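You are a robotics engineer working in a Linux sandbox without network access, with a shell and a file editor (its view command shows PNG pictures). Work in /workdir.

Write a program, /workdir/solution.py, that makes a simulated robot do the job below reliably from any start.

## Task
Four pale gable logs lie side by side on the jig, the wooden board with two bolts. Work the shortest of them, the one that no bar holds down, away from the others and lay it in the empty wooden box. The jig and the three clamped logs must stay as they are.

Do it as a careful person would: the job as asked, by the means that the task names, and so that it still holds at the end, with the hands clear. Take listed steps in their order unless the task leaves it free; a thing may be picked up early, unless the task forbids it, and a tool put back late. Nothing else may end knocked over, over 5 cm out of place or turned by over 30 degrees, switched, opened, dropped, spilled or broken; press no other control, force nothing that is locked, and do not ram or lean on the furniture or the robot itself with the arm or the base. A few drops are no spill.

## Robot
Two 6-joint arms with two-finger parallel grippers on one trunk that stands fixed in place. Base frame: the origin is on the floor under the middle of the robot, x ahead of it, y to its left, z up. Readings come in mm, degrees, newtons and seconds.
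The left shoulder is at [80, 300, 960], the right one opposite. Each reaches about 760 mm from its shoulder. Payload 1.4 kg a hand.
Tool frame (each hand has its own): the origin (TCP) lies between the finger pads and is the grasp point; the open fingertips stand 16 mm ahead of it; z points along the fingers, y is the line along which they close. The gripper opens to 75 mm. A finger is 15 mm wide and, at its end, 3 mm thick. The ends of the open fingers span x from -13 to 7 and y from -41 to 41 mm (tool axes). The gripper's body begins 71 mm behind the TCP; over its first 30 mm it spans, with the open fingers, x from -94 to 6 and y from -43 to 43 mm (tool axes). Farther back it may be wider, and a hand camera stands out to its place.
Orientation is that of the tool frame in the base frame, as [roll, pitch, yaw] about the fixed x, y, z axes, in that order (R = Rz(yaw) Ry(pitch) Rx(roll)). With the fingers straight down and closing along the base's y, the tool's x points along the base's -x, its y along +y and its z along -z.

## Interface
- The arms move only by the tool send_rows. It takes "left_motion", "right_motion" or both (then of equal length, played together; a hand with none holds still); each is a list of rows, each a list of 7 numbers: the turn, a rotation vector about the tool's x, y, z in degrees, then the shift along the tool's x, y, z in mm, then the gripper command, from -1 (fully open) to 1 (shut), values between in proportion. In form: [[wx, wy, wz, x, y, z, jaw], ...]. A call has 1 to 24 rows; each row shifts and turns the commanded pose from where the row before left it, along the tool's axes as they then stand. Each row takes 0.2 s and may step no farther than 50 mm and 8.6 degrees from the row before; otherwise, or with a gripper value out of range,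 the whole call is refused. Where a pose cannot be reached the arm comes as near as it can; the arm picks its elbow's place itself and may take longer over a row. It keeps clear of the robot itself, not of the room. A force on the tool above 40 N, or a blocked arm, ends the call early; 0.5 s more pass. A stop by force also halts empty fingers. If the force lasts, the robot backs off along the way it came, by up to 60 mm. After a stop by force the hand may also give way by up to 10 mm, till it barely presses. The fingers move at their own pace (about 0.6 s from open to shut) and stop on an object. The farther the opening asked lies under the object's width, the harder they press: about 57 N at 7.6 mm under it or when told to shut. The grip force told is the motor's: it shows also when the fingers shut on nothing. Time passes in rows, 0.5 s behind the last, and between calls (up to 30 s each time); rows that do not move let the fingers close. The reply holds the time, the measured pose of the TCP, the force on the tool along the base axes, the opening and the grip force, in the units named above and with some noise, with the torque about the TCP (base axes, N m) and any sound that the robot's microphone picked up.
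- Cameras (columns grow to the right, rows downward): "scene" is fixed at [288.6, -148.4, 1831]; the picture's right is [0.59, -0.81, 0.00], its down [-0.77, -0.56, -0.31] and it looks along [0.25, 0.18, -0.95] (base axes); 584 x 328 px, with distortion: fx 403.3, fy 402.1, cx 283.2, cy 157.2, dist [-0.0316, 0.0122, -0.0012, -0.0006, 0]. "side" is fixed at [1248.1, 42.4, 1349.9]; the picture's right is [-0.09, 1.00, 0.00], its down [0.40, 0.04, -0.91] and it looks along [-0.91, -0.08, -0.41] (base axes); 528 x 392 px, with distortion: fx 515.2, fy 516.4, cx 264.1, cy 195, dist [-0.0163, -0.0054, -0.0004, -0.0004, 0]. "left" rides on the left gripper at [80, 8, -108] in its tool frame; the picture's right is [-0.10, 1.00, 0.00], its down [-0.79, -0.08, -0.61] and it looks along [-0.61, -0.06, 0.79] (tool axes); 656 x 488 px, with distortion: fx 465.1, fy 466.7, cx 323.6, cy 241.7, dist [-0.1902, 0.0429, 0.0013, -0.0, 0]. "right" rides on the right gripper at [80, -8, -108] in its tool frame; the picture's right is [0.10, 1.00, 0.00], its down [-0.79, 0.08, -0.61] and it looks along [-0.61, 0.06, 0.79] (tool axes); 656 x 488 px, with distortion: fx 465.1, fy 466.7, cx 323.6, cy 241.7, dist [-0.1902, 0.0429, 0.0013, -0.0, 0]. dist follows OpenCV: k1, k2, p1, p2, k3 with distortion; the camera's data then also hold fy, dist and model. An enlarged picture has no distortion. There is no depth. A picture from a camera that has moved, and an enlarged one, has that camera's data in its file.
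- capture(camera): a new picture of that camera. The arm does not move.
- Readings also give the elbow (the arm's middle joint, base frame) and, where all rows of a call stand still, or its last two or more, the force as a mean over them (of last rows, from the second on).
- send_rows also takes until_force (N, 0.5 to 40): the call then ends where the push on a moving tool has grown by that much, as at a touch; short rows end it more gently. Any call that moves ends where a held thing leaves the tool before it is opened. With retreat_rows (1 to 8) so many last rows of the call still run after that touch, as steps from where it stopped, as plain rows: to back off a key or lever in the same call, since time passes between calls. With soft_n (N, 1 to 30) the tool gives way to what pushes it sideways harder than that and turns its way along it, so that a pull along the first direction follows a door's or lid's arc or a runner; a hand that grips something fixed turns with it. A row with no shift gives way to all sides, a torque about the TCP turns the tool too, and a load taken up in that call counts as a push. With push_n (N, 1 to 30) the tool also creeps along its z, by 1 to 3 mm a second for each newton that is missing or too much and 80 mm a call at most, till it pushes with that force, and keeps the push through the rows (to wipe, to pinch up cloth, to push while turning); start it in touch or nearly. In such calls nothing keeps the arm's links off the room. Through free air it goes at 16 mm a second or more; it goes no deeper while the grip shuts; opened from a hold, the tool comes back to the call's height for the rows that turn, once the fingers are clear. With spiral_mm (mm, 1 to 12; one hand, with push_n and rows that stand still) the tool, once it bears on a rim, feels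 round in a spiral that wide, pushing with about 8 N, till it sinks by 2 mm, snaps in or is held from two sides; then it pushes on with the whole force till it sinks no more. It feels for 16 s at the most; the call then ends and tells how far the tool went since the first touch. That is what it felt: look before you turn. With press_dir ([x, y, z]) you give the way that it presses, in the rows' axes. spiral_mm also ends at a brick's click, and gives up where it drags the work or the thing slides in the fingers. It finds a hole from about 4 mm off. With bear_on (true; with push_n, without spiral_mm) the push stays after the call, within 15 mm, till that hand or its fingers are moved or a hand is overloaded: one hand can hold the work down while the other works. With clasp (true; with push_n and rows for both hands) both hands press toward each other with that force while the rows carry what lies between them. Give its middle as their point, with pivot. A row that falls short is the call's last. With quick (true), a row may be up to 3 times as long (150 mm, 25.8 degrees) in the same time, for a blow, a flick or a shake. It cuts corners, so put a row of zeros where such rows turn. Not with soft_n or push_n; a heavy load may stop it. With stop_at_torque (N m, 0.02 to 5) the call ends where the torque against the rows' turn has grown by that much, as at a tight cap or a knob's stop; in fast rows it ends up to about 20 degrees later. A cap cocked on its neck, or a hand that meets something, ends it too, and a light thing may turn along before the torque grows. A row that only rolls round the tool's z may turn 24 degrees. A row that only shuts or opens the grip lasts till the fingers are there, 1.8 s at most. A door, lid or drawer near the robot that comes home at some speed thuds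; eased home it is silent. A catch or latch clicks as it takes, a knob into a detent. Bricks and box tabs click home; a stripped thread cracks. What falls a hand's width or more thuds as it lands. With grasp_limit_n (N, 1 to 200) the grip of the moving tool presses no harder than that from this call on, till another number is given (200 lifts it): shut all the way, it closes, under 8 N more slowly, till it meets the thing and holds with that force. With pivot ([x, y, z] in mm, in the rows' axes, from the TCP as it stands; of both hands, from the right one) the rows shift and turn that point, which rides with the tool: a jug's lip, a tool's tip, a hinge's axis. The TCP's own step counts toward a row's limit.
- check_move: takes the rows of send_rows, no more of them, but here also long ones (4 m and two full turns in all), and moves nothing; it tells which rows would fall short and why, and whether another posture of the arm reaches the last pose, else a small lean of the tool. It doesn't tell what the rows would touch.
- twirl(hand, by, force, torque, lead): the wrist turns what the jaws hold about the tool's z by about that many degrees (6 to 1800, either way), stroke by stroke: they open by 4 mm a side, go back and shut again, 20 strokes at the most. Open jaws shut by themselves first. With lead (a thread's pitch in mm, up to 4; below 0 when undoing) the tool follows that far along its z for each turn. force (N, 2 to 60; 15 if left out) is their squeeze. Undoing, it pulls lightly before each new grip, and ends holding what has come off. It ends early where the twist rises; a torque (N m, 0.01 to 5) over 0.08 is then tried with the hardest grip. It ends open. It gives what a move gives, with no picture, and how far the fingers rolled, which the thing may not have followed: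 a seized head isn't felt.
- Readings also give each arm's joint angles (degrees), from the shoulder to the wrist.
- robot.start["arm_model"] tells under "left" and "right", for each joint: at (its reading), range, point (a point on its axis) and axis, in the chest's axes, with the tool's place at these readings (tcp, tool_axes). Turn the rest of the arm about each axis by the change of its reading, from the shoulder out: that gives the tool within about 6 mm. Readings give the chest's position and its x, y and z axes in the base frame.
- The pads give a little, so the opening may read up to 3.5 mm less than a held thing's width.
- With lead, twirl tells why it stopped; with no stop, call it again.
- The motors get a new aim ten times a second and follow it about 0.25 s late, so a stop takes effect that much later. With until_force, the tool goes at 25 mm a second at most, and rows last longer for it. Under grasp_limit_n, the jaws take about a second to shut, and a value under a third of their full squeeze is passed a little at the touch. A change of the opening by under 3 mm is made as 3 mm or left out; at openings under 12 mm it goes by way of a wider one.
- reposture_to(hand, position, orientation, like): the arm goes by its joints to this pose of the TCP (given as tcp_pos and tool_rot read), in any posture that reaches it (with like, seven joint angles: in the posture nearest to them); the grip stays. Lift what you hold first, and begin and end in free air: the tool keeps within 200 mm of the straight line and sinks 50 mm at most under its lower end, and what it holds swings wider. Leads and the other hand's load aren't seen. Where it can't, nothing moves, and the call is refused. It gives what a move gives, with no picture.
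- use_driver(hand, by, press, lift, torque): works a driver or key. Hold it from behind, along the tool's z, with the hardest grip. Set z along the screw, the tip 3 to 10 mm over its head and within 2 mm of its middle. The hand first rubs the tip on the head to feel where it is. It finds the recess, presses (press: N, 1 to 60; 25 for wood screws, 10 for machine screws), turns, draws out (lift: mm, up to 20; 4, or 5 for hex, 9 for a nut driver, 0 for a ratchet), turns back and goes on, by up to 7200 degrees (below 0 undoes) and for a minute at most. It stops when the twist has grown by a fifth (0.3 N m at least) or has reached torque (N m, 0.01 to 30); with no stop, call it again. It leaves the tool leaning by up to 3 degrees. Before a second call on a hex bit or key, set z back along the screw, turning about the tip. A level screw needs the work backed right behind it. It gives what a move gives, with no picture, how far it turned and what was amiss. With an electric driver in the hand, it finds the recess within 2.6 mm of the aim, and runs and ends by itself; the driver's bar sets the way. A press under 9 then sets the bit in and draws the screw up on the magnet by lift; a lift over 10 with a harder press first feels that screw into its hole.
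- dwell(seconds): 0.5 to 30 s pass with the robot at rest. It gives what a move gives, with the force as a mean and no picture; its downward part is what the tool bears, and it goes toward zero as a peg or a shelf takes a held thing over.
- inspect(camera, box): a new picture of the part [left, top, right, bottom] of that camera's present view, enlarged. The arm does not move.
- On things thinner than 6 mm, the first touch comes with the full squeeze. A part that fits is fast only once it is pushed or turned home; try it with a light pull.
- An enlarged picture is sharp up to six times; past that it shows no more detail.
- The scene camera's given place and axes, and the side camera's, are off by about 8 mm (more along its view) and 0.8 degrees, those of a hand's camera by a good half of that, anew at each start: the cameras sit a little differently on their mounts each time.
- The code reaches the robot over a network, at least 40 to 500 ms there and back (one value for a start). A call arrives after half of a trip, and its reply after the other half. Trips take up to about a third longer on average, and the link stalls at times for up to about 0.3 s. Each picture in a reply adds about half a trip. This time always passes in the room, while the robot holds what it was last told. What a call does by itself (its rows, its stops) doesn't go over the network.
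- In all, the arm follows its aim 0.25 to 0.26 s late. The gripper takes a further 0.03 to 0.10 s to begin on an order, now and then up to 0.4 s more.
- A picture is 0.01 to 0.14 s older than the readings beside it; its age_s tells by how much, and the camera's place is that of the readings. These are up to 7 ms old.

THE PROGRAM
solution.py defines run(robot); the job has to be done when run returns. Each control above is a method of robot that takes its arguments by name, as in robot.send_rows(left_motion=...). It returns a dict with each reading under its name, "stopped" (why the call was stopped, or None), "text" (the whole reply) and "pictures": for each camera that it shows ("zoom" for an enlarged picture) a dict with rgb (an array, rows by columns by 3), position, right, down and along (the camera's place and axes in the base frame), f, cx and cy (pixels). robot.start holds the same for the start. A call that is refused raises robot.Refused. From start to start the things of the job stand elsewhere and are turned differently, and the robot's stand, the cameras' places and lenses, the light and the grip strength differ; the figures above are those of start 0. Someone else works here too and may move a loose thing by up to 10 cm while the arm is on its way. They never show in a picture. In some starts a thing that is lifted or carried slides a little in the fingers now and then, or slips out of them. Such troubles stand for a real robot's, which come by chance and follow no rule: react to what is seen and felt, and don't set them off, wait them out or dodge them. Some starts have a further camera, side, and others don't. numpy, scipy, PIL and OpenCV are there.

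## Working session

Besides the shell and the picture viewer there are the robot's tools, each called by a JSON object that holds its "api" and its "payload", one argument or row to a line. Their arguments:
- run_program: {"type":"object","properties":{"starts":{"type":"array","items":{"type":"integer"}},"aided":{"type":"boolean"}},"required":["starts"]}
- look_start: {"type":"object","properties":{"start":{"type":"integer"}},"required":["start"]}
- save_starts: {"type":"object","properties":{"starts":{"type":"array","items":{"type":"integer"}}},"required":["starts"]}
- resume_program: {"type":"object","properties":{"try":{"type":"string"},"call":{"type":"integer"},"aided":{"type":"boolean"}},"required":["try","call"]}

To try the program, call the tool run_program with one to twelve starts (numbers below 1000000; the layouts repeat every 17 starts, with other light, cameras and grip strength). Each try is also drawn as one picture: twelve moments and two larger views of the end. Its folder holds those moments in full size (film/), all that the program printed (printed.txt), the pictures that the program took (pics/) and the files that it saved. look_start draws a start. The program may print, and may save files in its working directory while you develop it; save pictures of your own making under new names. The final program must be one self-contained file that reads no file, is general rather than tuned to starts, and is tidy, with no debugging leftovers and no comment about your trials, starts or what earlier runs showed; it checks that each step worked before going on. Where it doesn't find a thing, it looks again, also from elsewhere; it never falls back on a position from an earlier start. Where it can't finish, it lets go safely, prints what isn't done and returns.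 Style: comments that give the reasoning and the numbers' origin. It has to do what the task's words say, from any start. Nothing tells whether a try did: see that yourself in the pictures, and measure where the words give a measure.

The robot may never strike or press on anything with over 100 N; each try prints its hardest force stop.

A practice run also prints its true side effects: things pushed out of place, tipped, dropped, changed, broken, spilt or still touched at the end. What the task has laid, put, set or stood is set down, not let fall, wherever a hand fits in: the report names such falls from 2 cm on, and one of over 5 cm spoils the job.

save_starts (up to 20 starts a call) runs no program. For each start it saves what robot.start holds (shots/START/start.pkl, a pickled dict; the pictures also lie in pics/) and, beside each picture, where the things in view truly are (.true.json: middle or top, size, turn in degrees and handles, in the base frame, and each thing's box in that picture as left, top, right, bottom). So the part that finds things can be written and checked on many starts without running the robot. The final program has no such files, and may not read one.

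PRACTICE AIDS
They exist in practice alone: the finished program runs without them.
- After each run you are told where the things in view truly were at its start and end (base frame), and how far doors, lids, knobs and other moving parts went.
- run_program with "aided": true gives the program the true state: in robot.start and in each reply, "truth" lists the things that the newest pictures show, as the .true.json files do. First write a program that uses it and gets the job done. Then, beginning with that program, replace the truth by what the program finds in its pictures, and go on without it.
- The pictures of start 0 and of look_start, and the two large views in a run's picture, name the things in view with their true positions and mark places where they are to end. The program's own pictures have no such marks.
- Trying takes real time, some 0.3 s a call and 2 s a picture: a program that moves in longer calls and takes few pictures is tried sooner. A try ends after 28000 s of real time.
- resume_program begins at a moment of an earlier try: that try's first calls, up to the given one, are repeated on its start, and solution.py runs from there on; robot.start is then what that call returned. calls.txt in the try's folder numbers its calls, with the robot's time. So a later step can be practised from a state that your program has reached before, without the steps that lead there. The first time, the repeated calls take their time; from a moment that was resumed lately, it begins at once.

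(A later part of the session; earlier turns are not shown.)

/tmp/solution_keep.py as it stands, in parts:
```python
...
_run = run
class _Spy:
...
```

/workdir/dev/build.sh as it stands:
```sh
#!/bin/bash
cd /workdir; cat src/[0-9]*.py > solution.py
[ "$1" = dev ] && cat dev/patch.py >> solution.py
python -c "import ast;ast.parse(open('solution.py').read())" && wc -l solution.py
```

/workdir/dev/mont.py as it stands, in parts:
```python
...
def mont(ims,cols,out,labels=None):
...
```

View /workdir/runs/030_start1006/film.png

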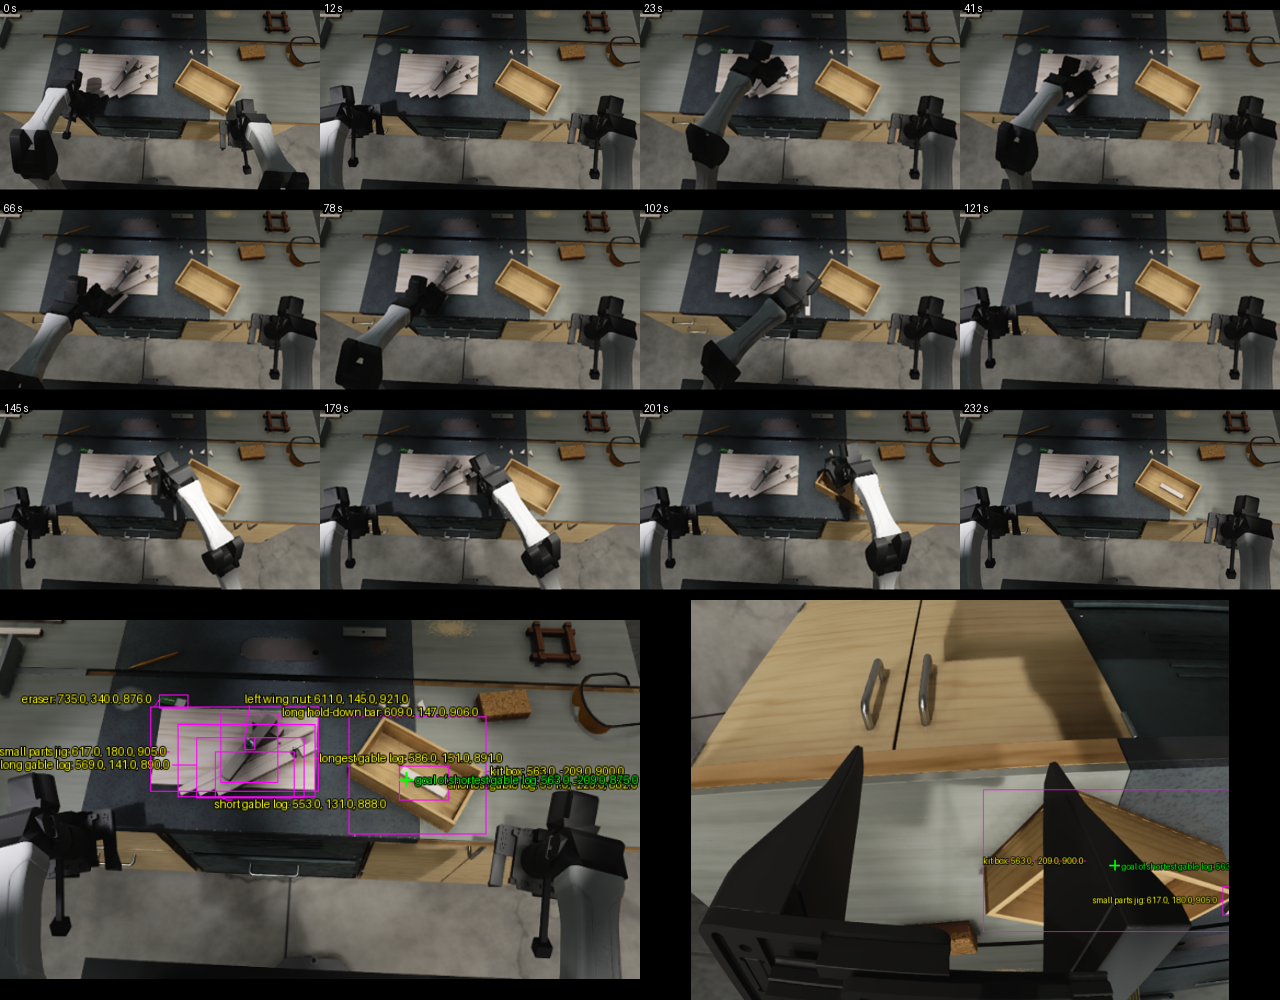

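{"api": "run_program", "payload": {
  "starts": [1015,1016,1017,1018,1019,2006,2007,2008,2009,2010,2011,2012],
  "aided": false
}}

```text
start 1015: the program ran to its end; ended at 287 s after 158 calls; force stops 0; side effects: none; picture: runs/031_start1015/film.png
truly, at the start (base frame, mm): shortest gable log middle [536.0, 171.0, 887.0], turned -60.0 degrees; kit box top [547.0, -150.0, 875.0], turned -92.0 degrees; short gable log middle [552.0, 181.0, 888.0], turned -60.0 degrees; long gable log middle [569.0, 191.0, 890.0], turned -60.0 degrees; longest gable log middle [586.0, 201.0, 891.0], turned -60.0 degrees; small parts jig middle [617.0, 230.0, 905.0], turned -90.0 degrees; long hold-down bar middle [609.0, 197.0, 906.0], turned -33.0 degrees; left wing nut middle [611.0, 195.0, 921.0], turned -90.0 degrees; kit box middle [547.0, -150.0, 900.0], turned -92.0 degrees; heel block middle [667.0, 161.0, 897.0], turned -120.0 degrees; heel block middle [615.0, 71.0, 893.0], turned -60.0 degrees; eraser middle [735.0, 390.0, 876.0], turned -102.0 degrees; sanding block middle [750.0, -370.0, 885.0], turned -82.0 degrees
truly, at the end (base frame, mm): shortest gable log middle [556.0, -170.0, 882.0], turned 78.0 degrees; kit box top [547.0, -150.0, 875.0], turned -92.0 degrees; short gable log middle [553.0, 181.0, 888.0], turned -59.0 degrees; kit box middle [547.0, -150.0, 900.0], turned -92.0 degrees; long gable log middle [569.0, 191.0, 890.0], turned -59.0 degrees; longest gable log middle [586.0, 201.0, 891.0], turned -60.0 degrees; long hold-down bar middle [609.0, 197.0, 906.0], turned -33.0 degrees; left wing nut middle [611.0, 195.0, 921.0], turned -90.0 degrees; small parts jig middle [617.0, 230.0, 905.0], turned -90.0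 degrees; heel block middle [667.0, 161.0, 897.0], turned -120.0 degrees; heel block middle [615.0, 71.0, 893.0], turned -60.0 degrees; eraser middle [735.0, 390.0, 876.0], turned -102.0 degrees
Setback: the log is not where it was seen
The shortest log lies in the box.

start 1016: the program ran to its end; ended at 139 s after 74 calls; force stops 0; side effects: none; picture: runs/031_start1016/film.png
truly, at the start (base frame, mm): shortest gable log middle [536.0, 171.0, 887.0], turned -60.0 degrees; kit box top [546.0, -120.0, 875.0], turned 106.0 degrees; short gable log middle [552.0, 181.0, 888.0], turned -60.0 degrees; long gable log middle [569.0, 191.0, 890.0], turned -60.0 degrees; longest gable log middle [586.0, 201.0, 891.0], turned -60.0 degrees; small parts jig middle [617.0, 230.0, 905.0], turned -90.0 degrees; kit box middle [546.0, -120.0, 900.0], turned 106.0 degrees; long hold-down bar middle [609.0, 197.0, 906.0], turned -33.0 degrees; left wing nut middle [611.0, 195.0, 921.0], turned -90.0 degrees; heel block middle [667.0, 161.0, 897.0], turned -120.0 degrees; heel block middle [615.0, 71.0, 893.0], turned -60.0 degrees; eraser middle [735.0, 390.0, 876.0], turned -102.0 degrees; sanding block middle [750.0, -370.0, 885.0], turned -82.0 degrees; pine offcut middle [741.0, -190.0, 877.0], turned -133.0 degrees; pine offcut middle [750.0, -145.0, 877.0], turned -9.0 degrees; pine offcut middle [744.0, -100.0, 877.0], turned -125.0 degrees
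truly, at the end (base frame, mm): shortest gable log middle [545.0, -85.0, 882.0], turned -54.0 degrees; kit box top [546.0, -120.0, 875.0], turned 106.0 degrees; short gable log middle [553.0, 181.0, 888.0], turned -60.0 degrees; long gable log middle [569.0, 191.0, 890.0], turned -60.0 degrees; longest gable log middle [586.0, 201.0, 891.0], turned -60.0 degrees; left wing nut middle [611.0, 195.0, 921.0], turned -90.0 degrees; long hold-down bar middle [609.0, 197.0, 906.0], turned -33.0 degrees; small parts jig middle [617.0, 230.0, 905.0], turned -90.0 degrees; kit box middle [546.0, -120.0, 900.0], turned 106.0 degrees; heel block middle [667.0, 161.0, 897.0], turned -120.0 degrees; heel block middle [615.0, 71.0, 893.0], turned -60.0 degrees; eraser middle [735.0, 390.0, 876.0], turned -102.0 degrees
truly, parts that move: left cupboard door turns from 0 (shut) to 110 (open) degrees: 0 at the start, 0 to 0 on the way, 0 at the end
The shortest log lies in the box.

start 1017: the program ran to its end; ended at 261 s after 125 calls; force stops 0; side effects: none; picture: runs/031_start1017/film.png
truly, at the start (base frame, mm): shortest gable log middle [586.0, 171.0, 887.0], turned -60.0 degrees; kit box top [675.0, -161.0, 875.0], turned 98.0 degrees; short gable log middle [602.0, 181.0, 888.0], turned -60.0 degrees; long gable log middle [619.0, 191.0, 890.0], turned -60.0 degrees; longest gable log middle [636.0, 201.0, 891.0], turned -60.0 degrees; long hold-down bar middle [659.0, 197.0, 906.0], turned -33.0 degrees; small parts jig middle [667.0, 230.0, 905.0], turned -90.0 degrees; left wing nut middle [661.0, 195.0, 921.0], turned -90.0 degrees; kit box middle [675.0, -161.0, 900.0], turned 98.0 degrees; heel block middle [717.0, 161.0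, 897.0], turned -120.0 degrees; heel block middle [665.0, 71.0, 893.0], turned -60.0 degrees; eraser middle [785.0, 390.0, 876.0], turned -102.0 degrees; sanding block middle [800.0, -370.0, 885.0], turned -82.0 degrees; pine offcut middle [791.0, -190.0, 877.0], turned -133.0 degrees; pine offcut middle [800.0, -145.0, 877.0], turned -9.0 degrees
truly, at the end (base frame, mm): shortest gable log middle [691.0, -207.0, 882.0], turned 8.0 degrees; kit box top [675.0, -160.0, 875.0], turned 98.0 degrees; short gable log middle [602.0, 181.0, 888.0], turned -60.0 degrees; long gable log middle [619.0, 191.0, 890.0], turned -60.0 degrees; longest gable log middle [636.0, 201.0, 891.0], turned -60.0 degrees; long hold-down bar middle [659.0, 198.0, 906.0], turned -33.0 degrees; left wing nut middle [661.0, 196.0, 921.0], turned -90.0 degrees; small parts jig middle [667.0, 230.0, 905.0], turned -90.0 degrees; kit box middle [675.0, -160.0, 900.0], turned 98.0 degrees; heel block middle [717.0, 161.0, 897.0], turned -120.0 degrees
Setback: the log is not where it was seen
The shortest log lies in the box.

start 1018: the program ran to its end; ended at 195 s after 110 calls; force stops 0; side effects: none; picture: runs/031_start1018/film.png
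truly, at the start (base frame, mm): shortest gable log middle [586.0, 121.0, 887.0], turned -60.0 degrees; kit box top [585.0, -218.0, 875.0], turned -95.0 degrees; kit box middle [585.0, -218.0, 900.0], turned -95.0 degrees; short gable log middle [602.0, 131.0, 888.0], turned -60.0 degrees; long gable log middle [619.0, 141.0, 890.0], turned -60.0 degrees; longest gable log middle [636.0, 151.0, 891.0], turned -60.0 degrees; small parts jig middle [667.0, 180.0, 905.0], turned -90.0 degrees; long hold-down bar middle [659.0, 147.0, 906.0], turned -33.0 degrees; left wing nut middle [661.0, 145.0, 921.0], turned -90.0 degrees; heel block middle [717.0, 111.0, 897.0], turned -120.0 degrees; heel block middle [665.0, 21.0, 893.0], turned -60.0 degrees; eraser middle [785.0, 340.0, 876.0], turned -102.0 degrees; pine offcut middle [791.0, -240.0, 877.0], turned -133.0 degrees; pine offcut middle [800.0, -195.0, 877.0], turned -9.0 degrees; sanding block middle [800.0, -420.0, 885.0], turned -82.0 degrees; pine offcut middle [794.0, -150.0, 877.0], turned -125.0 degrees
truly, at the end (base frame, mm): shortest gable log middle [590.0, -251.0, 882.0], turned 65.0 degrees; kit box top [585.0, -218.0, 875.0], turned -95.0 degrees; kit box middle [585.0, -218.0, 900.0], turned -95.0 degrees; short gable log middle [603.0, 131.0, 888.0], turned -59.0 degrees; long gable log middle [619.0, 141.0, 890.0], turned -59.0 degrees; longest gable log middle [636.0, 151.0, 891.0], turned -60.0 degrees; long hold-down bar middle [659.0, 147.0, 906.0], turned -33.0 degrees; left wing nut middle [661.0, 145.0, 921.0], turned -90.0 degrees; small parts jig middle [667.0, 180.0, 905.0], turned -90.0 degrees
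The shortest log lies in the box.

start 1019: the program ran to its end; ended at 216 s after 110 calls; force stops 0; side effects: none; picture: runs/031_start1019/film.png
truly, at the start (base frame, mm): shortest gable log middle [536.0, 171.0, 887.0], turned -60.0 degrees; kit box top [541.0, -108.0, 875.0], turned -119.0 degrees; short gable log middle [552.0, 181.0, 888.0], turned -60.0 degrees; long gable log middle [569.0, 191.0, 890.0], turned -60.0 degrees; longest gable log middle [586.0, 201.0, 891.0], turned -60.0 degrees; small parts jig middle [617.0, 230.0, 905.0], turned -90.0 degrees; long hold-down bar middle [609.0, 197.0, 906.0], turned -33.0 degrees; left wing nut middle [611.0, 195.0, 921.0], turned -90.0 degrees; kit box middle [541.0, -108.0, 900.0], turned -119.0 degrees; heel block middle [667.0, 161.0, 897.0], turned -120.0 degrees; heel block middle [615.0, 71.0, 893.0], turned -60.0 degrees; eraser middle [735.0, 390.0, 876.0], turned -102.0 degrees; sanding block middle [750.0, -370.0, 885.0], turned -82.0 degrees; pine offcut middle [741.0, -190.0, 877.0], turned -133.0 degrees; pine offcut middle [750.0, -145.0, 877.0], turned -9.0 degrees; pine offcut middle [744.0, -100.0, 877.0], turned -125.0 degrees
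truly, at the end (base frame, mm): shortest gable log middle [544.0, -125.0, 882.0], turned 50.0 degrees; kit box top [541.0, -108.0, 875.0], turned -119.0 degrees; short gable log middle [553.0, 181.0, 888.0], turned -59.0 degrees; long gable log middle [569.0, 191.0, 890.0], turned -60.0 degrees; kit box middle [541.0, -108.0, 900.0], turned -119.0 degrees; longest gable log middle [586.0, 201.0, 891.0], turned -60.0 degrees; long hold-down bar middle [609.0, 197.0, 906.0], turned -33.0 degrees; left wing nut middle [611.0, 195.0, 921.0], turned -90.0 degrees; small parts jig middle [617.0, 230.0, 905.0], turned -90.0 degrees; heel block middle [667.0, 161.0, 897.0], turned -120.0 degrees; eraser middle [735.0, 390.0, 876.0], turned -102.0 degrees
The shortest log lies in the box.

start 2006: the program ran to its end; ended at 180 s after 106 calls; force stops 0; side effects: none; picture: runs/031_start2006/film.png
truly, at the start (base frame, mm): shortest gable log middle [586.0, 171.0, 887.0], turned -60.0 degrees; kit box top [563.0, -148.0, 875.0], turned 116.0 degrees; kit box middle [563.0, -148.0, 900.0], turned 116.0 degrees; short gable log middle [602.0, 181.0, 888.0], turned -60.0 degrees; long gable log middle [619.0, 191.0, 890.0], turned -60.0 degrees; longest gable log middle [636.0, 201.0, 891.0], turned -60.0 degrees; long hold-down bar middle [659.0, 197.0, 906.0], turned -33.0 degrees; small parts jig middle [667.0, 230.0, 905.0], turned -90.0 degrees; left wing nut middle [661.0, 195.0, 921.0], turned -90.0 degrees; heel block middle [717.0, 161.0, 897.0], turned -120.0 degrees; heel block middle [665.0, 71.0, 893.0], turned -60.0 degrees; eraser middle [785.0, 390.0, 876.0], turned -102.0 degrees; sanding block middle [800.0, -370.0,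 885.0], turned -82.0 degrees; pine offcut middle [791.0, -190.0, 877.0], turned -133.0 degrees; pine offcut middle [800.0, -145.0, 877.0], turned -9.0 degrees; pine offcut middle [794.0, -100.0, 877.0], turned -125.0 degrees
truly, at the end (base frame, mm): shortest gable log middle [562.0, -128.0, 882.0], turned -45.0 degrees; kit box top [563.0, -148.0, 875.0], turned 116.0 degrees; kit box middle [563.0, -148.0, 900.0], turned 116.0 degrees; short gable log middle [603.0, 181.0, 888.0], turned -59.0 degrees; long gable log middle [619.0, 191.0, 890.0], turned -59.0 degrees; longest gable log middle [636.0, 201.0, 891.0], turned -60.0 degrees; long hold-down bar middle [659.0, 197.0, 906.0], turned -33.0 degrees; left wing nut middle [661.0, 195.0, 921.0], turned -90.0 degrees; small parts jig middle [667.0, 230.0, 905.0], turned -90.0 degrees
The shortest log lies in the box.

start 2007: the program ran to its end; ended at 233 s after 104 calls; force stops 0; side effects: none; picture: runs/031_start2007/film.png
truly, at the start (base frame, mm): shortest gable log middle [536.0, 221.0, 887.0], turned -60.0 degrees; kit box top [501.0, -151.0, 875.0], turned 84.0 degrees; short gable log middle [552.0, 231.0, 888.0], turned -60.0 degrees; long gable log middle [569.0, 241.0, 890.0], turned -60.0 degrees; longest gable log middle [586.0, 251.0, 891.0], turned -60.0 degrees; long hold-down bar middle [609.0, 247.0, 906.0], turned -33.0 degrees; left wing nut middle [611.0, 245.0, 921.0], turned -90.0 degrees; small parts jig middle [617.0, 280.0, 905.0], turned -90.0 degrees; kit box middle [501.0, -151.0, 900.0], turned 84.0 degrees; heel block middle [615.0, 121.0, 893.0], turned -60.0 degrees; heel block middle [667.0, 211.0, 897.0], turned -120.0 degrees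; eraser middle [735.0, 440.0, 876.0], turned -102.0 degrees; sanding block middle [750.0, -320.0, 885.0], turned -82.0 degrees
truly, at the end (base frame, mm): shortest gable log middle [499.0, -170.0, 882.0], turned 85.0 degrees; kit box top [501.0, -151.0, 875.0], turned 84.0 degrees; short gable log middle [552.0, 231.0, 888.0], turned -60.0 degrees; long gable log middle [569.0, 241.0, 890.0], turned -60.0 degrees; longest gable log middle [586.0, 251.0, 891.0], turned -60.0 degrees; kit box middle [501.0, -151.0, 900.0], turned 84.0 degrees; left wing nut middle [611.0, 245.0, 921.0], turned -90.0 degrees; long hold-down bar middle [609.0, 247.0, 906.0], turned -33.0 degrees; small parts jig middle [617.0, 280.0, 905.0], turned -90.0 degrees; heel block middle [615.0, 121.0, 893.0], turned -60.0 degrees; heel block middle [667.0, 211.0, 897.0], turned -120.0 degrees; eraser middle [735.0, 440.0, 876.0], turned -102.0 degrees
The shortest log lies in the box.

start 2008: the program ran to its end; ended at 252 s after 120 calls; force stops 0; side effects: none; picture: runs/031_start2008/film.png
truly, at the start (base frame, mm): shortest gable log middle [536.0, 121.0, 887.0], turned -60.0 degrees; kit box top [567.0, -278.0, 875.0], turned 10.0 degrees; short gable log middle [552.0, 131.0, 888.0], turned -60.0 degrees; long gable log middle [569.0, 141.0, 890.0], turned -60.0 degrees; longest gable log middle [586.0, 151.0, 891.0], turned -60.0 degrees; small parts jig middle [617.0, 180.0, 905.0], turned -90.0 degrees; kit box middle [567.0, -278.0, 900.0], turned 10.0 degrees; long hold-down bar middle [609.0, 147.0, 906.0], turned -33.0 degrees; left wing nut middle [611.0, 145.0, 921.0], turned -90.0 degrees; heel block middle [667.0, 111.0, 897.0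], turned -120.0 degrees; eraser middle [735.0, 340.0, 876.0], turned -102.0 degrees; heel block middle [615.0, 21.0, 893.0], turned -60.0 degrees; pine offcut middle [741.0, -240.0, 877.0], turned -133.0 degrees
truly, at the end (base frame, mm): shortest gable log middle [554.0, -283.0, 882.0], turned 10.0 degrees; kit box top [567.0, -278.0, 875.0], turned 10.0 degrees; kit box middle [567.0, -278.0, 900.0], turned 10.0 degrees; short gable log middle [553.0, 131.0, 888.0], turned -59.0 degrees; long gable log middle [569.0, 141.0, 890.0], turned -60.0 degrees; longest gable log middle [586.0, 151.0, 891.0], turned -60.0 degrees; long hold-down bar middle [609.0, 147.0, 906.0], turned -33.0 degrees; left wing nut middle [611.0, 145.0, 921.0], turned -90.0 degrees; small parts jig middle [617.0, 180.0, 905.0], turned -90.0 degrees
Setback: the log is not where it was seen
The shortest log lies in the box.

start 2009: the program ran to its end; ended at 223 s after 107 calls; force stops 0; side effects: none; picture: runs/031_start2009/film.png
truly, at the start (base frame, mm): shortest gable log middle [536.0, 121.0, 887.0], turned -60.0 degrees; kit box top [563.0, -208.0, 875.0], turned -120.0 degrees; short gable log middle [552.0, 131.0, 888.0], turned -60.0 degrees; long gable log middle [569.0, 141.0, 890.0], turned -60.0 degrees; longest gable log middle [586.0, 151.0, 891.0], turned -60.0 degrees; small parts jig middle [617.0, 180.0, 905.0], turned -90.0 degrees; long hold-down bar middle [609.0, 147.0, 906.0], turned -33.0 degrees; left wing nut middle [611.0, 145.0, 921.0], turned -90.0 degrees; kit box middle [563.0, -208.0, 900.0], turned -120.0 degrees; heel block middle [667.0, 111.0, 897.0], turned -120.0 degrees; eraser middle [735.0, 340.0, 876.0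], turned -102.0 degrees; heel block middle [615.0, 21.0, 893.0], turned -60.0 degrees; pine offcut middle [741.0, -240.0, 877.0], turned -133.0 degrees
truly, at the end (base frame, mm): shortest gable log middle [552.0, -231.0, 882.0], turned 60.0 degrees; kit box top [563.0, -208.0, 875.0], turned -120.0 degrees; kit box middle [563.0, -208.0, 900.0], turned -120.0 degrees; short gable log middle [552.0, 131.0, 888.0], turned -60.0 degrees; long gable log middle [569.0, 141.0, 890.0], turned -60.0 degrees; longest gable log middle [586.0, 151.0, 891.0], turned -60.0 degrees; long hold-down bar middle [609.0, 148.0, 906.0], turned -33.0 degrees; small parts jig middle [617.0, 180.0, 905.0], turned -90.0 degrees; left wing nut middle [611.0, 145.0, 921.0], turned -90.0 degrees
The shortest log lies in the box.

start 2010: the program ran to its end; ended at 374 s after 173 calls; force stops 0; side effects: none; picture: runs/031_start2010/film.png
truly, at the start (base frame, mm): shortest gable log middle [586.0, 221.0, 887.0], turned -60.0 degrees; kit box top [614.0, -109.0, 875.0], turned -125.0 degrees; short gable log middle [602.0, 231.0, 888.0], turned -60.0 degrees; long gable log middle [619.0, 241.0, 890.0], turned -60.0 degrees; longest gable log middle [636.0, 251.0, 891.0], turned -60.0 degrees; long hold-down bar middle [659.0, 247.0, 906.0], turned -33.0 degrees; left wing nut middle [661.0, 245.0, 921.0], turned -90.0 degrees; small parts jig middle [667.0, 280.0, 905.0], turned -90.0 degrees; kit box middle [614.0, -109.0, 900.0], turned -125.0 degrees; heel block middle [665.0, 121.0, 893.0], turned -60.0 degrees; heel block middle [717.0, 211.0, 897.0], turned -120.0 degrees; sanding block middle [800.0, -320.0, 885.0], turned -82.0 degrees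; eraser middle [785.0, 440.0, 876.0], turned -102.0 degrees; pine offcut middle [791.0, -140.0, 877.0], turned -133.0 degrees; pine offcut middle [800.0, -95.0, 877.0], turned -9.0 degrees
truly, at the end (base frame, mm): shortest gable log middle [612.0, -133.0, 882.0], turned 45.0 degrees; kit box top [614.0, -109.0, 875.0], turned -125.0 degrees; short gable log middle [603.0, 231.0, 888.0], turned -60.0 degrees; long gable log middle [619.0, 241.0, 890.0], turned -60.0 degrees; longest gable log middle [636.0, 251.0, 891.0], turned -60.0 degrees; left wing nut middle [661.0, 245.0, 921.0], turned -90.0 degrees; long hold-down bar middle [659.0, 247.0, 906.0], turned -33.0 degrees; small parts jig middle [667.0, 280.0, 905.0], turned -90.0 degrees; kit box middle [614.0, -109.0, 900.0], turned -125.0 degrees; heel block middle [665.0, 121.0, 893.0], turned -60.0 degrees; heel block middle [717.0, 211.0, 897.0], turned -120.0 degrees
Setback: the log is not where it was seen
The shortest log lies in the box.

start 2011: the program ran to its end; ended at 179 s after 104 calls; force stops 0; side effects: none; picture: runs/031_start2011/film.png
truly, at the start (base frame, mm): shortest gable log middle [536.0, 171.0, 887.0], turned -60.0 degrees; kit box top [552.0, -136.0, 875.0], turned -66.0 degrees; short gable log middle [552.0, 181.0, 888.0], turned -60.0 degrees; long gable log middle [569.0, 191.0, 890.0], turned -60.0 degrees; longest gable log middle [586.0, 201.0, 891.0], turned -60.0 degrees; kit box middle [552.0, -136.0, 900.0], turned -66.0 degrees; small parts jig middle [617.0, 230.0, 905.0], turned -90.0 degrees; long hold-down bar middle [609.0, 197.0, 906.0], turned -33.0 degrees; left wing nut middle [611.0, 195.0, 921.0], turned -90.0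 degrees; heel block middle [667.0, 161.0, 897.0], turned -120.0 degrees; heel block middle [615.0, 71.0, 893.0], turned -60.0 degrees; eraser middle [735.0, 390.0, 876.0], turned -102.0 degrees; sanding block middle [750.0, -370.0, 885.0], turned -82.0 degrees; pine offcut middle [741.0, -190.0, 877.0], turned -133.0 degrees; pine offcut middle [750.0, -145.0, 877.0], turned -9.0 degrees; pine offcut middle [744.0, -100.0, 877.0], turned -125.0 degrees
truly, at the end (base frame, mm): shortest gable log middle [553.0, -103.0, 882.0], turned -47.0 degrees; kit box top [552.0, -136.0, 875.0], turned -67.0 degrees; short gable log middle [552.0, 181.0, 888.0], turned -60.0 degrees; long gable log middle [569.0, 191.0, 890.0], turned -60.0 degrees; longest gable log middle [586.0, 201.0, 891.0], turned -60.0 degrees; kit box middle [552.0, -136.0, 900.0], turned -67.0 degrees; left wing nut middle [611.0, 195.0, 921.0], turned -90.0 degrees; long hold-down bar middle [609.0, 197.0, 906.0], turned -33.0 degrees; small parts jig middle [617.0, 230.0, 905.0], turned -90.0 degrees; heel block middle [667.0, 161.0, 897.0], turned -120.0 degrees; heel block middle [614.0, 71.0, 893.0], turned -60.0 degrees; eraser middle [735.0, 390.0, 876.0], turned -102.0 degrees; sanding block middle [750.0, -370.0, 885.0], turned -82.0 degrees
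truly, parts that move: left cupboard door turns from 0 (shut) to 110 (open) degrees: 0 at the start, 0 to 0 on the way, 0 at the end
The shortest log lies in the box.

start 2012: the program ran to its end; ended at 218 s after 116 calls; force stops 0; side effects: none; picture: runs/031_start2012/film.png
truly, at the start (base frame, mm): shortest gable log middle [586.0, 121.0, 887.0], turned -60.0 degrees; kit box top [580.0, -299.0, 875.0], turned -170.0 degrees; short gable log middle [602.0, 131.0, 888.0], turned -60.0 degrees; long gable log middle [619.0, 141.0, 890.0], turned -60.0 degrees; kit box middle [580.0, -299.0, 900.0], turned -170.0 degrees; longest gable log middle [636.0, 151.0, 891.0], turned -60.0 degrees; small parts jig middle [667.0, 180.0, 905.0], turned -90.0 degrees; long hold-down bar middle [659.0, 147.0, 906.0], turned -33.0 degrees; left wing nut middle [661.0, 145.0, 921.0], turned -90.0 degrees; heel block middle [717.0, 111.0, 897.0], turned -120.0 degrees; heel block middle [665.0, 21.0, 893.0], turned -60.0 degrees; eraser middle [785.0, 340.0, 876.0], turned -102.0 degrees
truly, at the end (base frame, mm): shortest gable log middle [563.0, -305.0, 882.0], turned 9.0 degrees; kit box top [580.0, -299.0, 875.0], turned -170.0 degrees; kit box middle [580.0, -299.0, 900.0], turned -170.0 degrees; short gable log middle [603.0, 131.0, 888.0], turned -59.0 degrees; long gable log middle [619.0, 141.0, 890.0], turned -59.0 degrees; longest gable log middle [636.0, 151.0, 891.0], turned -60.0 degrees; small parts jig middle [667.0, 180.0, 905.0], turned -90.0 degrees; long hold-down bar middle [659.0, 147.0, 906.0], turned -33.0 degrees; left wing nut middle [661.0, 145.0, 921.0], turned -90.0 degrees
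The shortest log lies in the box.
```

```bash
cd /workdir && ls runs/031_start2010 runs/031_start2010/pics | head -90; head -c 1500 runs/031_start2010/calls.txt; grep -l -i cupboard -r runs/031_start1016 runs/031_start2011 | head
```

```text
runs/031_start2010:
calls.txt
film
film.png
pics
printed.txt
solution.py

runs/031_start2010/pics:
000_left.json
000_left.png
000_right.json
000_right.png
000_scene.json
000_scene.png
000_side.json
000_side.png
004_left.json
004_left.png
008_right.json
008_right.png
009_scene.json
009_scene.png
010_zoom.json
010_zoom.png
011_scene.json
011_scene.png
012_zoom.json
012_zoom.png
013_scene.json
013_scene.png
014_zoom.json
014_zoom.png
015_zoom.json
015_zoom.png
024_left.json
024_left.png
028_left.json
028_left.png
032_left.json
032_left.png
045_zoom.json
045_zoom.png
047_zoom.json
047_zoom.png
048_zoom.json
048_zoom.png
049_scene.json
049_scene.png
050_zoom.json
050_zoom.png
051_zoom.json
051_zoom.png
053_zoom.json
053_zoom.png
054_zoom.json
054_zoom.png
055_zoom.json
055_zoom.png
056_side.json
056_side.png
058_zoom.json
058_zoom.png
059_zoom.json
059_zoom.png
060_zoom.json
060_zoom.png
062_zoom.json
062_zoom.png
063_zoom.json
063_zoom.png
070_left.json
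070_left.png
074_left.json
074_left.png
077_left.json
077_left.png
087_left.json
087_left.png
103_zoom.json
103_zoom.png
104_zoom.json
104_zoom.png
105_zoom.json
105_zoom.png
106_scene.json
106_scene.png
107_zoom.json
107_zoom.png
108_zoom.json
1 2.5 s send_rows
2 5.3 s send_rows
3 5.7 s capture
4 8.6 s send_rows
5 11.3 s send_rows
6 11.7 s capture
7 12.8 s capture
8 15.2 s inspect
9 16.2 s capture
10 18.6 s inspect
11 19.6 s capture
12 20.6 s inspect
13 21.6 s inspect
14 23.8 s send_rows
15 25.6 s send_rows
16 31.3 s send_rows
17 36.9 s send_rows
18 38.8 s dwell
19 39.2 s capture
20 42.1 s send_rows
21 44.0 s dwell
22 44.4 s capture
23 46.6 s send_rows
24 48.5 s dwell
25 48.9 s capture
26 51.8 s send_rows
27 53.1 s send_rows
28 54.2 s send_rows
29 60.0 s send_rows
30 62.0 s send_rows
31 67.7 s send_rows
32 69.6 s send_rows
33 70.8 s send_rows
34 72.5 s send_rows
35 73.0 s inspect
36 73.9 s inspect
37 74.8 s inspect
38 76.2 s capture
39 77.0 s inspect
40 81.5 s inspect
41 82.8 s inspect
42 84.0 s inspect
43 85.4 s inspect
44 86.7 s capture
45 87.6 s inspect
46 90.9 s inspect
47 92.2 s inspect
48 93.5 s inspect
49 94.8 s inspect
50 102.3 s send_rows
51 103.8 s send_rows
52 108.0 s send_rows
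53 109.9 s dwell
54 110.3 s capture
55 113.2 s send_rows
56 115.1 s dwell
57 115.5 s capture
58 118.0 s send_rows
59 119.9 s dwell
60 120.2 s capture
61 123.1 s send_rows
62 124.4 s send_rows
63 125.5 s send_rows
64 127.0 s send_rows
65 128.8 s send_rows
66 133.6 s send_rows
67 135.6 s dwell
68 135.9 s capture
69 138.2 s send_rows
70 139.4 s send_rows
71 141.2 s send_rows
72 145.2 s send_rows
73 146.4 s send_rows
74 147.9 s send_rows
75 150.1 s send_rows
76 156.1 s send_rows
77 161.8 s send_rows
78 163.4 s send_rows
79 164.5 s sen
```

View /workdir/runs/031_start2010/film.png

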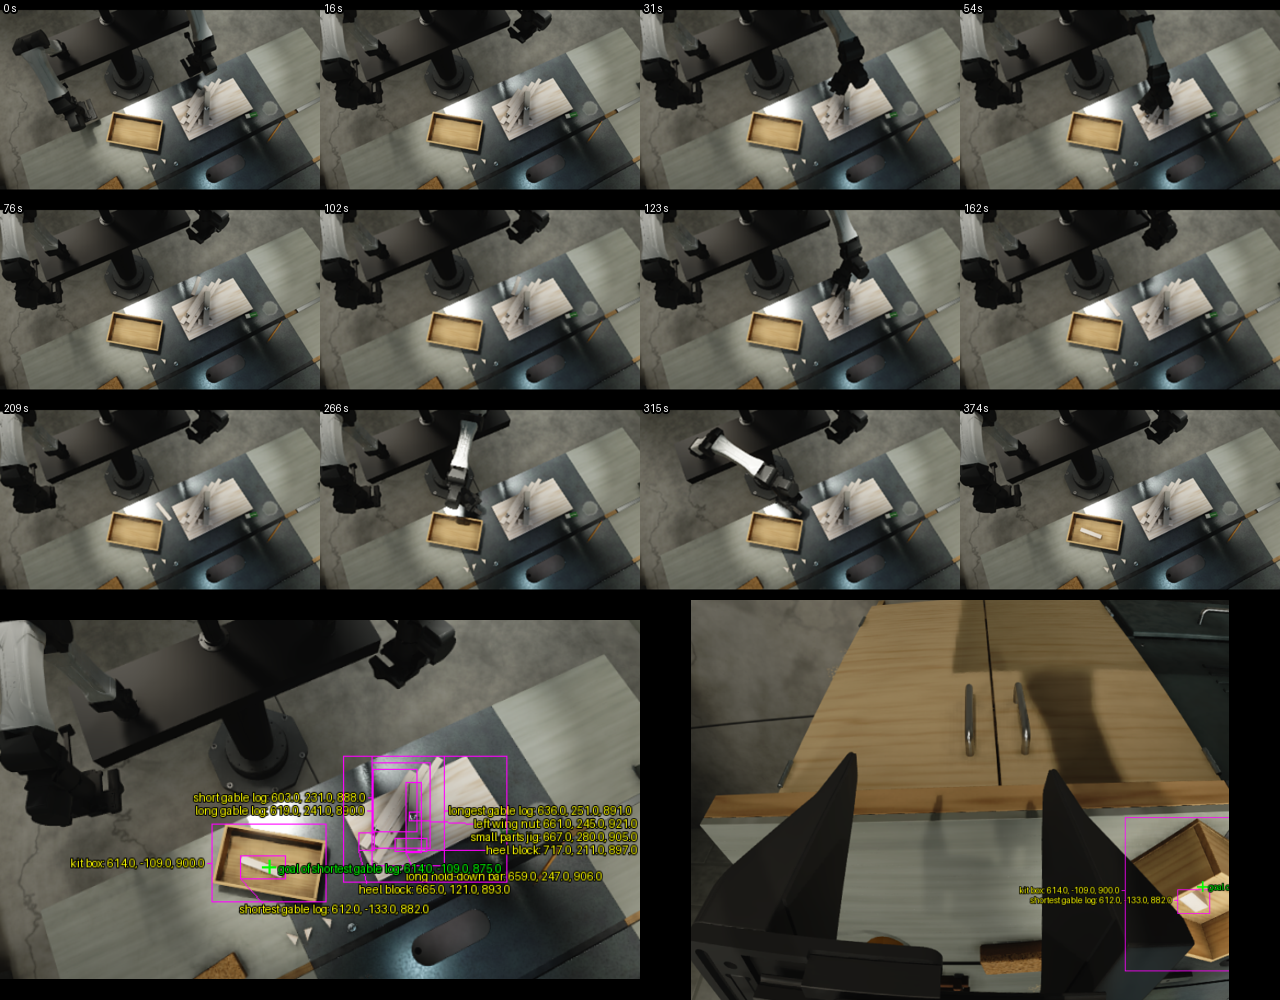

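```bash
cd /workdir && cat dev/mont.py; sed -n 79,173p runs/031_start2010/calls.txt | awk '{printf "%s:%s:%s ", $1,$2,substr($4,1,4)}'; echo; ls runs/031_start2010/pics | grep png | tr '\n' ' '
```

```text
import sys,cv2,numpy as np
def mont(ims,cols,out,labels=None):
    h=max(i.shape[0] for i in ims); w=max(i.shape[1] for i in ims)
    rows=(len(ims)+cols-1)//cols
    M=np.zeros((rows*h,cols*w,3),np.uint8)
    for k,i in enumerate(ims):
        r,c=divmod(k,cols)
        M[r*h:r*h+i.shape[0],c*w:c*w+i.shape[1]]=i
        if labels: cv2.putText(M,str(labels[k]),(c*w+5,r*h+20),0,0.6,(0,255,255),2)
    cv2.imwrite(out,M)
if __name__=='__main__':
    out=sys.argv[1]; cols=int(sys.argv[2]); sc=float(sys.argv[3])
    fs=sys.argv[4:]
    mont([cv2.resize(cv2.imread(f),None,fx=sc,fy=sc,interpolation=cv2.INTER_AREA if sc<1 else cv2.INTER_CUBIC) for f in fs],cols,out,[f.replace('/pics','').replace('shots/','')[-28:] for f in fs])
79:164.5:send 80:166.4:send 81:166.9:insp 82:167.8:insp 83:168.8:insp 84:170.4:capt 85:171.3:insp 86:176.6:insp 87:178.1:insp 88:179.5:insp 89:180.8:insp 90:182.2:capt 91:183.2:insp 92:193.6:send 93:195.4:send 94:200.5:send 95:202.4:dwel 96:202.9:capt 97:209.2:send 98:210.3:send 99:211.8:send 100:212.2:insp 101:213.3:insp 102:214.2:insp 103:224.4:send 104:226.3:send 105:232.1:send 106:233.2:send 107:235.1:dwel 108:235.5:capt 109:238.1:send 110:240.0:dwel 111:240.4:capt 112:242.8:send 113:244.7:dwel 114:245.1:capt 115:247.7:send 116:249.0:send 117:250.3:send 118:251.8:send 119:253.5:send 120:255.9:send 121:257.8:dwel 122:258.3:capt 123:260.2:send 124:261.6:send 125:266.4:send 126:267.5:send 127:269.0:send 128:271.7:send 129:277.5:send 130:283.2:send 131:284.4:send 132:286.1:send 133:286.5:insp 134:287.5:insp 135:288.5:insp 136:298.6:send 137:300.3:send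 138:305.0:send 139:306.9:dwel 140:307.3:capt 141:310.2:send 142:312.1:dwel 143:312.5:capt 144:315.0:send 145:316.9:dwel 146:317.3:capt 147:319.3:send 148:321.3:send 149:322.6:send 150:323.7:send 151:325.3:send 152:327.0:send 153:332.8:send 154:334.9:send 155:336.9:dwel 156:337.3:capt 157:339.7:send 158:341.6:send 159:343.5:dwel 160:343.9:capt 161:346.0:send 162:347.4:send 163:352.5:send 164:353.7:send 165:355.2:send 166:357.9:send 167:363.8:send 168:368.9:send 169:370.0:send 170:371.6:send 171:372.0:insp 172:372.9:insp 173:373.8:insp 
000_left.png 000_right.png 000_scene.png 000_side.png 004_left.png 008_right.png 009_scene.png 010_zoom.png 011_scene.png 012_zoom.png 013_scene.png 014_zoom.png 015_zoom.png 024_left.png 028_left.png 032_left.png 045_zoom.png 047_zoom.png 048_zoom.png 049_scene.png 050_zoom.png 051_zoom.png 053_zoom.png 054_zoom.png 055_zoom.png 056_side.png 058_zoom.png 059_zoom.png 060_zoom.png 062_zoom.png 063_zoom.png 070_left.png 074_left.png 077_left.png 087_left.png 103_zoom.png 104_zoom.png 105_zoom.png 106_scene.png 107_zoom.png 108_zoom.png 109_zoom.png 110_zoom.png 112_zoom.png 113_side.png 114_zoom.png 120_right.png 125_zoom.png 126_zoom.png 127_zoom.png 134_left.png 138_left.png 141_left.png 150_left.png 163_zoom.png 164_zoom.png 165_zoom.png 171_right.png 174_right.png 178_right.png 189_right.png 193_right.png 206_zoom.png 207_zoom.png 208_zoom.png 
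```

```bash
cd /workdir && P=runs/031_start2010/pics; python - <<'E'
import sys; sys.path.insert(0,'/workdir/dev')
from mont import mont
import cv2
P='/workdir/runs/031_start2010/pics/'
fs='048_zoom 056_side 070_left 105_zoom 113_side 114_zoom 120_right 127_zoom 134_left 165_zoom 171_right 208_zoom'.split()
ims=[]
for f in fs:
    i=cv2.imread(P+f+'.png'); s=min(400/i.shape[1],320/i.shape[0]); ims.append(cv2.resize(i,None,fx=s,fy=s,interpolation=cv2.INTER_AREA))
mont(ims,4,'/workdir/dev/m.png',fs)
E
```

```text
(no output)
```

View /workdir/dev/m.png

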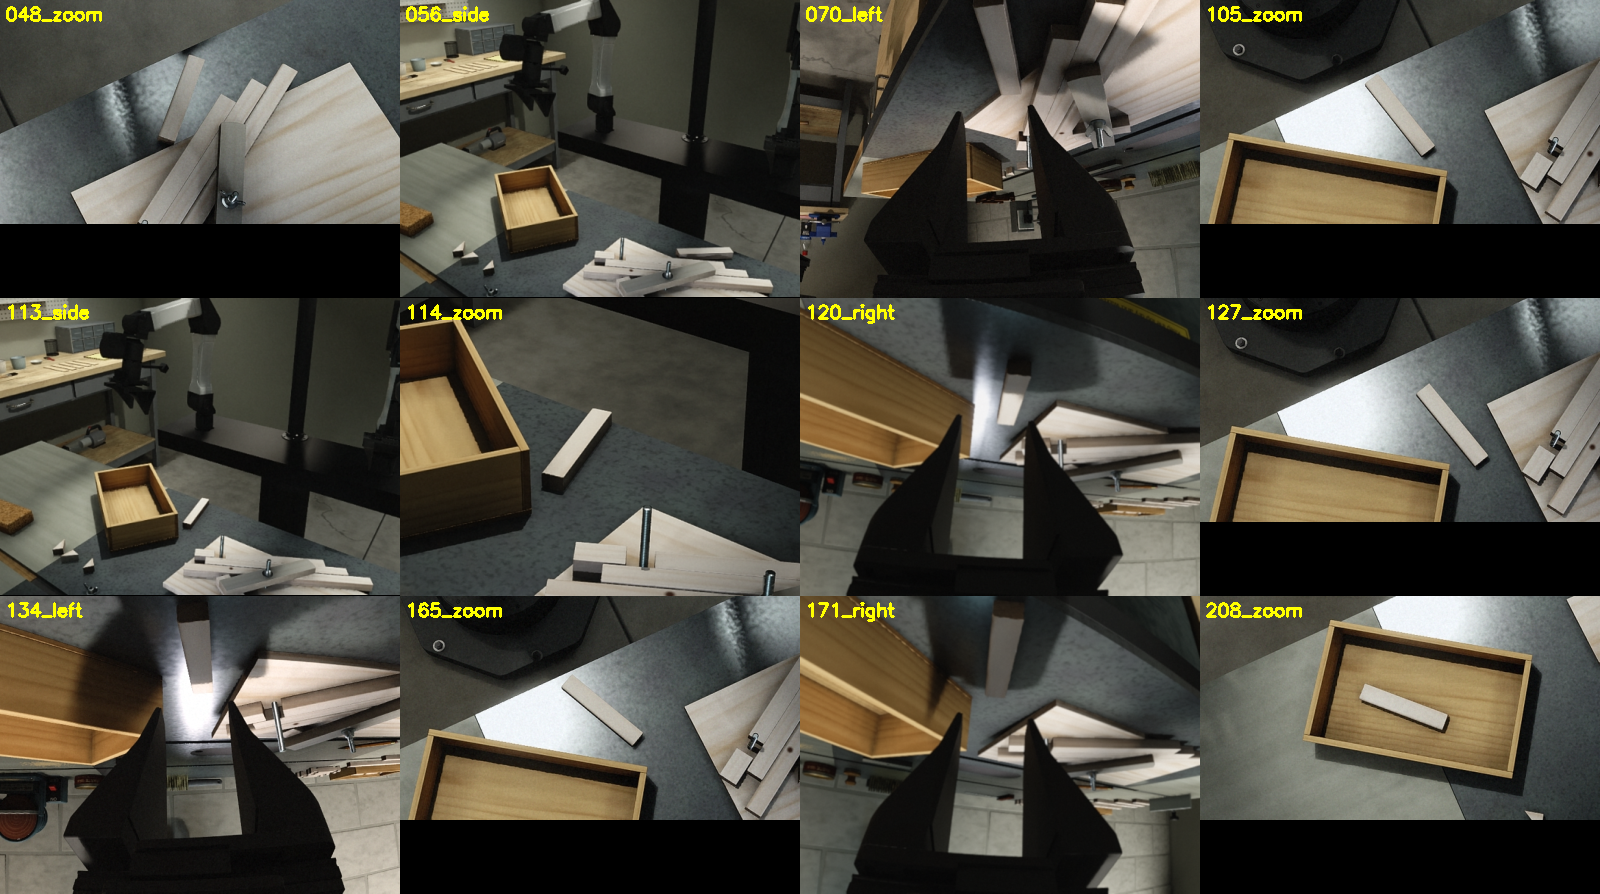

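```bash
cd /workdir && cat dev/vt.py; echo ------; cat dev/exp7.py; ls dev; ls shots | wc -l; cat runs/031_start2010/pics/105_zoom.json
```

```text
import sys,glob,pickle,json,time,os
sys.path.insert(0,'/workdir/dev')
from mont import mont
for f in sorted(glob.glob('/workdir/src/[1-8]*.py')): exec(compile(open(f).read(),f,'exec'))
np.set_printoptions(precision=1,suppress=True,linewidth=200)
def loadpic(f):
    c=json.load(open(f[:-4]+'.json')); c['rgb']=cv2.imread(f)[...,::-1].copy(); return c
def draw(ph,items,scale=1,edges=False):
    im=cv2.resize(np.ascontiguousarray(ph.rgb[...,::-1]),None,fx=scale,fy=scale,interpolation=cv2.INTER_CUBIC)
    if edges:
        for (x,y),t in zip(ph.edge_at,ph.edge_trust): im[int(np.clip((y+.5)*scale,0,im.shape[0]-1)),int(np.clip((x+.5)*scale,0,im.shape[1]-1))]=(255,int(255*t),0)
    for sh,T in items:
        s=ph.samples(sh,T,[i for i in items if i[0] is not sh],400)
        if not len(s[0]): continue
        _,_,miss,_,_=ph.match(s,T[None])
        for (x,y),m in zip(ph.project(apply(T,s[0])),np.linalg.norm(miss[0],axis=1)):
            cv2.circle(im,(int(((x+.5)*scale-.5)*16),int(((y+.5)*scale-.5)*16)),16,(0,200,0) if m<1.5 else (0,0,255),-1,cv2.LINE_AA,4)
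    return im
def show(T): return f"{T[:3,3]} rpy {Rotation.from_matrix(T[:3,:3]).as_euler('xyz',degrees=True)}"
def rtool(rep,side): return pose(rep[side+'_tcp_pos'],Rotation.from_euler('xyz',rep[side+'_tool_rot'],degrees=True).as_matrix())
def calib(s,side):
    d=pickle.load(open(f'/workdir/shots/{s}/start.pkl','rb')); ph=Photo(d['pictures'][side]); M=inv(rtool(d,side))@ph.camera; ph.camera=M
    F,sc=fit(ph,OpenFingers(75),np.eye(4),[(M[:3,3],.45,5.)],tries=4000)
    return M,inv(F)@M
def handphoto(f,cal,w):
    ph=Photo(loadpic(f)); tool=ph.camera@inv(cal[0]); ph.camera=tool@cal[1]; mask_fingers(ph,tool,w); return ph,tool
def truth(s):
    T={}
    for c in ['scene','side','left','right']:
        for t in json.load(open(f'/workdir/shots/{s}/pics/000_{c}.true.json'))['things']:
            if 'centre' in t: T.setdefault(t['name'],t)
    j=T['small parts jig']['centre']; b=T['kit box']
    return flat([j[0]+1.5,j[1],870],0)@JIG_REST, flat([*b['centre'][:2],870],b['yaw'])
------


def run(robot):
    np.set_printoptions(precision=1, suppress=True, linewidth=200)
    job = Job(robot); bench = job.bench
    job.clear_hands(); job.eyes.survey()
    arm, bench.log, start, stroke = bench.plan_push(job.arms)
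    arm.open_to(0)
    aim = bench.log @ start
    G = Group(bench.things(), bench.jig)
    def series(tag, n=4):
        q = arm.joints; lead = arm.aim_joints - q
        pics = [robot.capture(camera=arm.side)["pictures"][arm.side] for _ in range(n)]
        arm.note(robot.dwell(seconds=1.5))
        pics.append(robot.capture(camera=arm.side)["pictures"][arm.side])
        out = []
        for p in pics:
            ph = Photo(p); tool = ph.camera @ inv(arm.given_mount); ph.camera = tool @ arm.true_mount; mask_fingers(ph, tool, 0)
            seen, share = fit(ph, G, bench.jig, [(tool[:3, 3], 4, 18)], [], 40000)
            t = bench.jig @ inv(seen) @ tool
            out.append(f"{(t - tool)[0, 3]:.0f},{(t - tool)[2, 3]:.0f},{np.degrees(rotvec_of(t[:3, :3] @ tool[:3, :3].T))[1]:.1f}({share:.2f})")
        print(tag, q, lead, " ".join(out))
        return t
    near, far = backed(aim, 95), shifted(backed(aim, 48), [0, 0, 15])
    mid = shifted(near, [-90, 40, 0])
    travel(bench, arm, near); arm.tool = series("park->near")
    arm.move(far, step=30); series("near->far 30")
    arm.move(near, step=30); series("far->near 30")
    arm.move(far, step=10); series("near->far 10")
    arm.move(near, step=10); series("far->near 10")
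    arm.move(far, step=4); series("near->far 4")
    arm.move(mid, step=30); series("far->mid 30")
    arm.move(near, step=30); series("mid->near 30")
    arm.move(mid, step=30); series("near->mid 30")
    arm.move(shifted(far, [-8, 0, 0]), step=30); series("mid->far-8 30")
    arm.move(mid, step=30)
    arm.move(shifted(far, [-16, 0, 0]), step=30); series("mid->far-16 30")
    arm.move(mid, step=30)
    arm.move(shifted(far, [8, 0, 0]), step=30); series("mid->far+8 30")
base.py
build.sh
errs.py
exp1.py
exp2.py
exp3.py
exp4.py
exp5.py
exp6.py
exp7.py
kin.py
m.png
m1.png
m2.png
mont.py
mount.pkl
patch.py
pushes.py
solution_v1.py
src_v2
src_v3
src_v4
src_v5
sum.py
t1.py
t10.py
t11.py
t12.py
t13.py
t2.py
t20.py
t21.py
t22.py
t3.py
t4.py
t5.py
t6.py
t7.py
t8.py
t9.py
vt.py
17
{"position": [713.2, -46.4, 1846.0], "right": [0.4253, 0.9051, 0.0], "down": [0.8763, -0.4117, -0.2502], "along": [-0.2265, 0.1064, -0.9682], "f": 1255.0, "cx": 311.6, "cy": 94.6, "age_s": 0.102}
```

```bash
cd /workdir && cp solution.py dev/solution_clean_24of24.py && cat > dev/exp8.py <<'E'


def run(robot):
    robot.start["pictures"].pop("side", None)
    _run(_Spy(robot))
E
dev/build.sh dev && cat dev/exp8.py >> solution.py
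```

```text
1346 solution.py
```

{"api": "run_program", "payload": {
  "starts": [2010],
  "aided": true
}}

```text
start 2010: the program ran to its end; ended at 476 s after 173 calls; force stops 0; side effects: none; picture: runs/032_start2010/film.png
truly, at the start (base frame, mm): shortest gable log middle [586.0, 221.0, 887.0], turned -60.0 degrees; kit box top [614.0, -109.0, 875.0], turned -125.0 degrees; short gable log middle [602.0, 231.0, 888.0], turned -60.0 degrees; long gable log middle [619.0, 241.0, 890.0], turned -60.0 degrees; longest gable log middle [636.0, 251.0, 891.0], turned -60.0 degrees; long hold-down bar middle [659.0, 247.0, 906.0], turned -33.0 degrees; left wing nut middle [661.0, 245.0, 921.0], turned -90.0 degrees; small parts jig middle [667.0, 280.0, 905.0], turned -90.0 degrees; kit box middle [614.0, -109.0, 900.0], turned -125.0 degrees; heel block middle [665.0, 121.0, 893.0], turned -60.0 degrees; heel block middle [717.0, 211.0, 897.0], turned -120.0 degrees; sanding block middle [800.0, -320.0, 885.0], turned -82.0 degrees; eraser middle [785.0, 440.0, 876.0], turned -102.0 degrees; pine offcut middle [791.0, -140.0, 877.0], turned -133.0 degrees; pine offcut middle [800.0, -95.0, 877.0], turned -9.0 degrees
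truly, at the end (base frame, mm): shortest gable log middle [535.0, 260.0, 882.0], turned -48.0 degrees; kit box top [614.0, -109.0, 875.0], turned -125.0 degrees; short gable log middle [602.0, 231.0, 888.0], turned -60.0 degrees; long gable log middle [619.0, 241.0, 890.0], turned -60.0 degrees; longest gable log middle [636.0, 251.0, 891.0], turned -60.0 degrees; left wing nut middle [661.0, 245.0, 921.0], turned -90.0 degrees; long hold-down bar middle [659.0, 247.0, 906.0], turned -33.0 degrees; small parts jig middle [667.0, 280.0, 905.0], turned -90.0 degrees; kit box middle [614.0, -109.0, 900.0], turned -125.0 degrees; heel block middle [665.0, 121.0, 893.0], turned -60.0 degrees; heel block middle [717.0, 211.0, 897.0], turned -120.0 degrees
Setback: the log was not found
Setback: the log was not found
Setback: the log was not found
Setback: the log was not found
Setback: the log was not found
Not done: the shortest log was not seen lying in the box.
```

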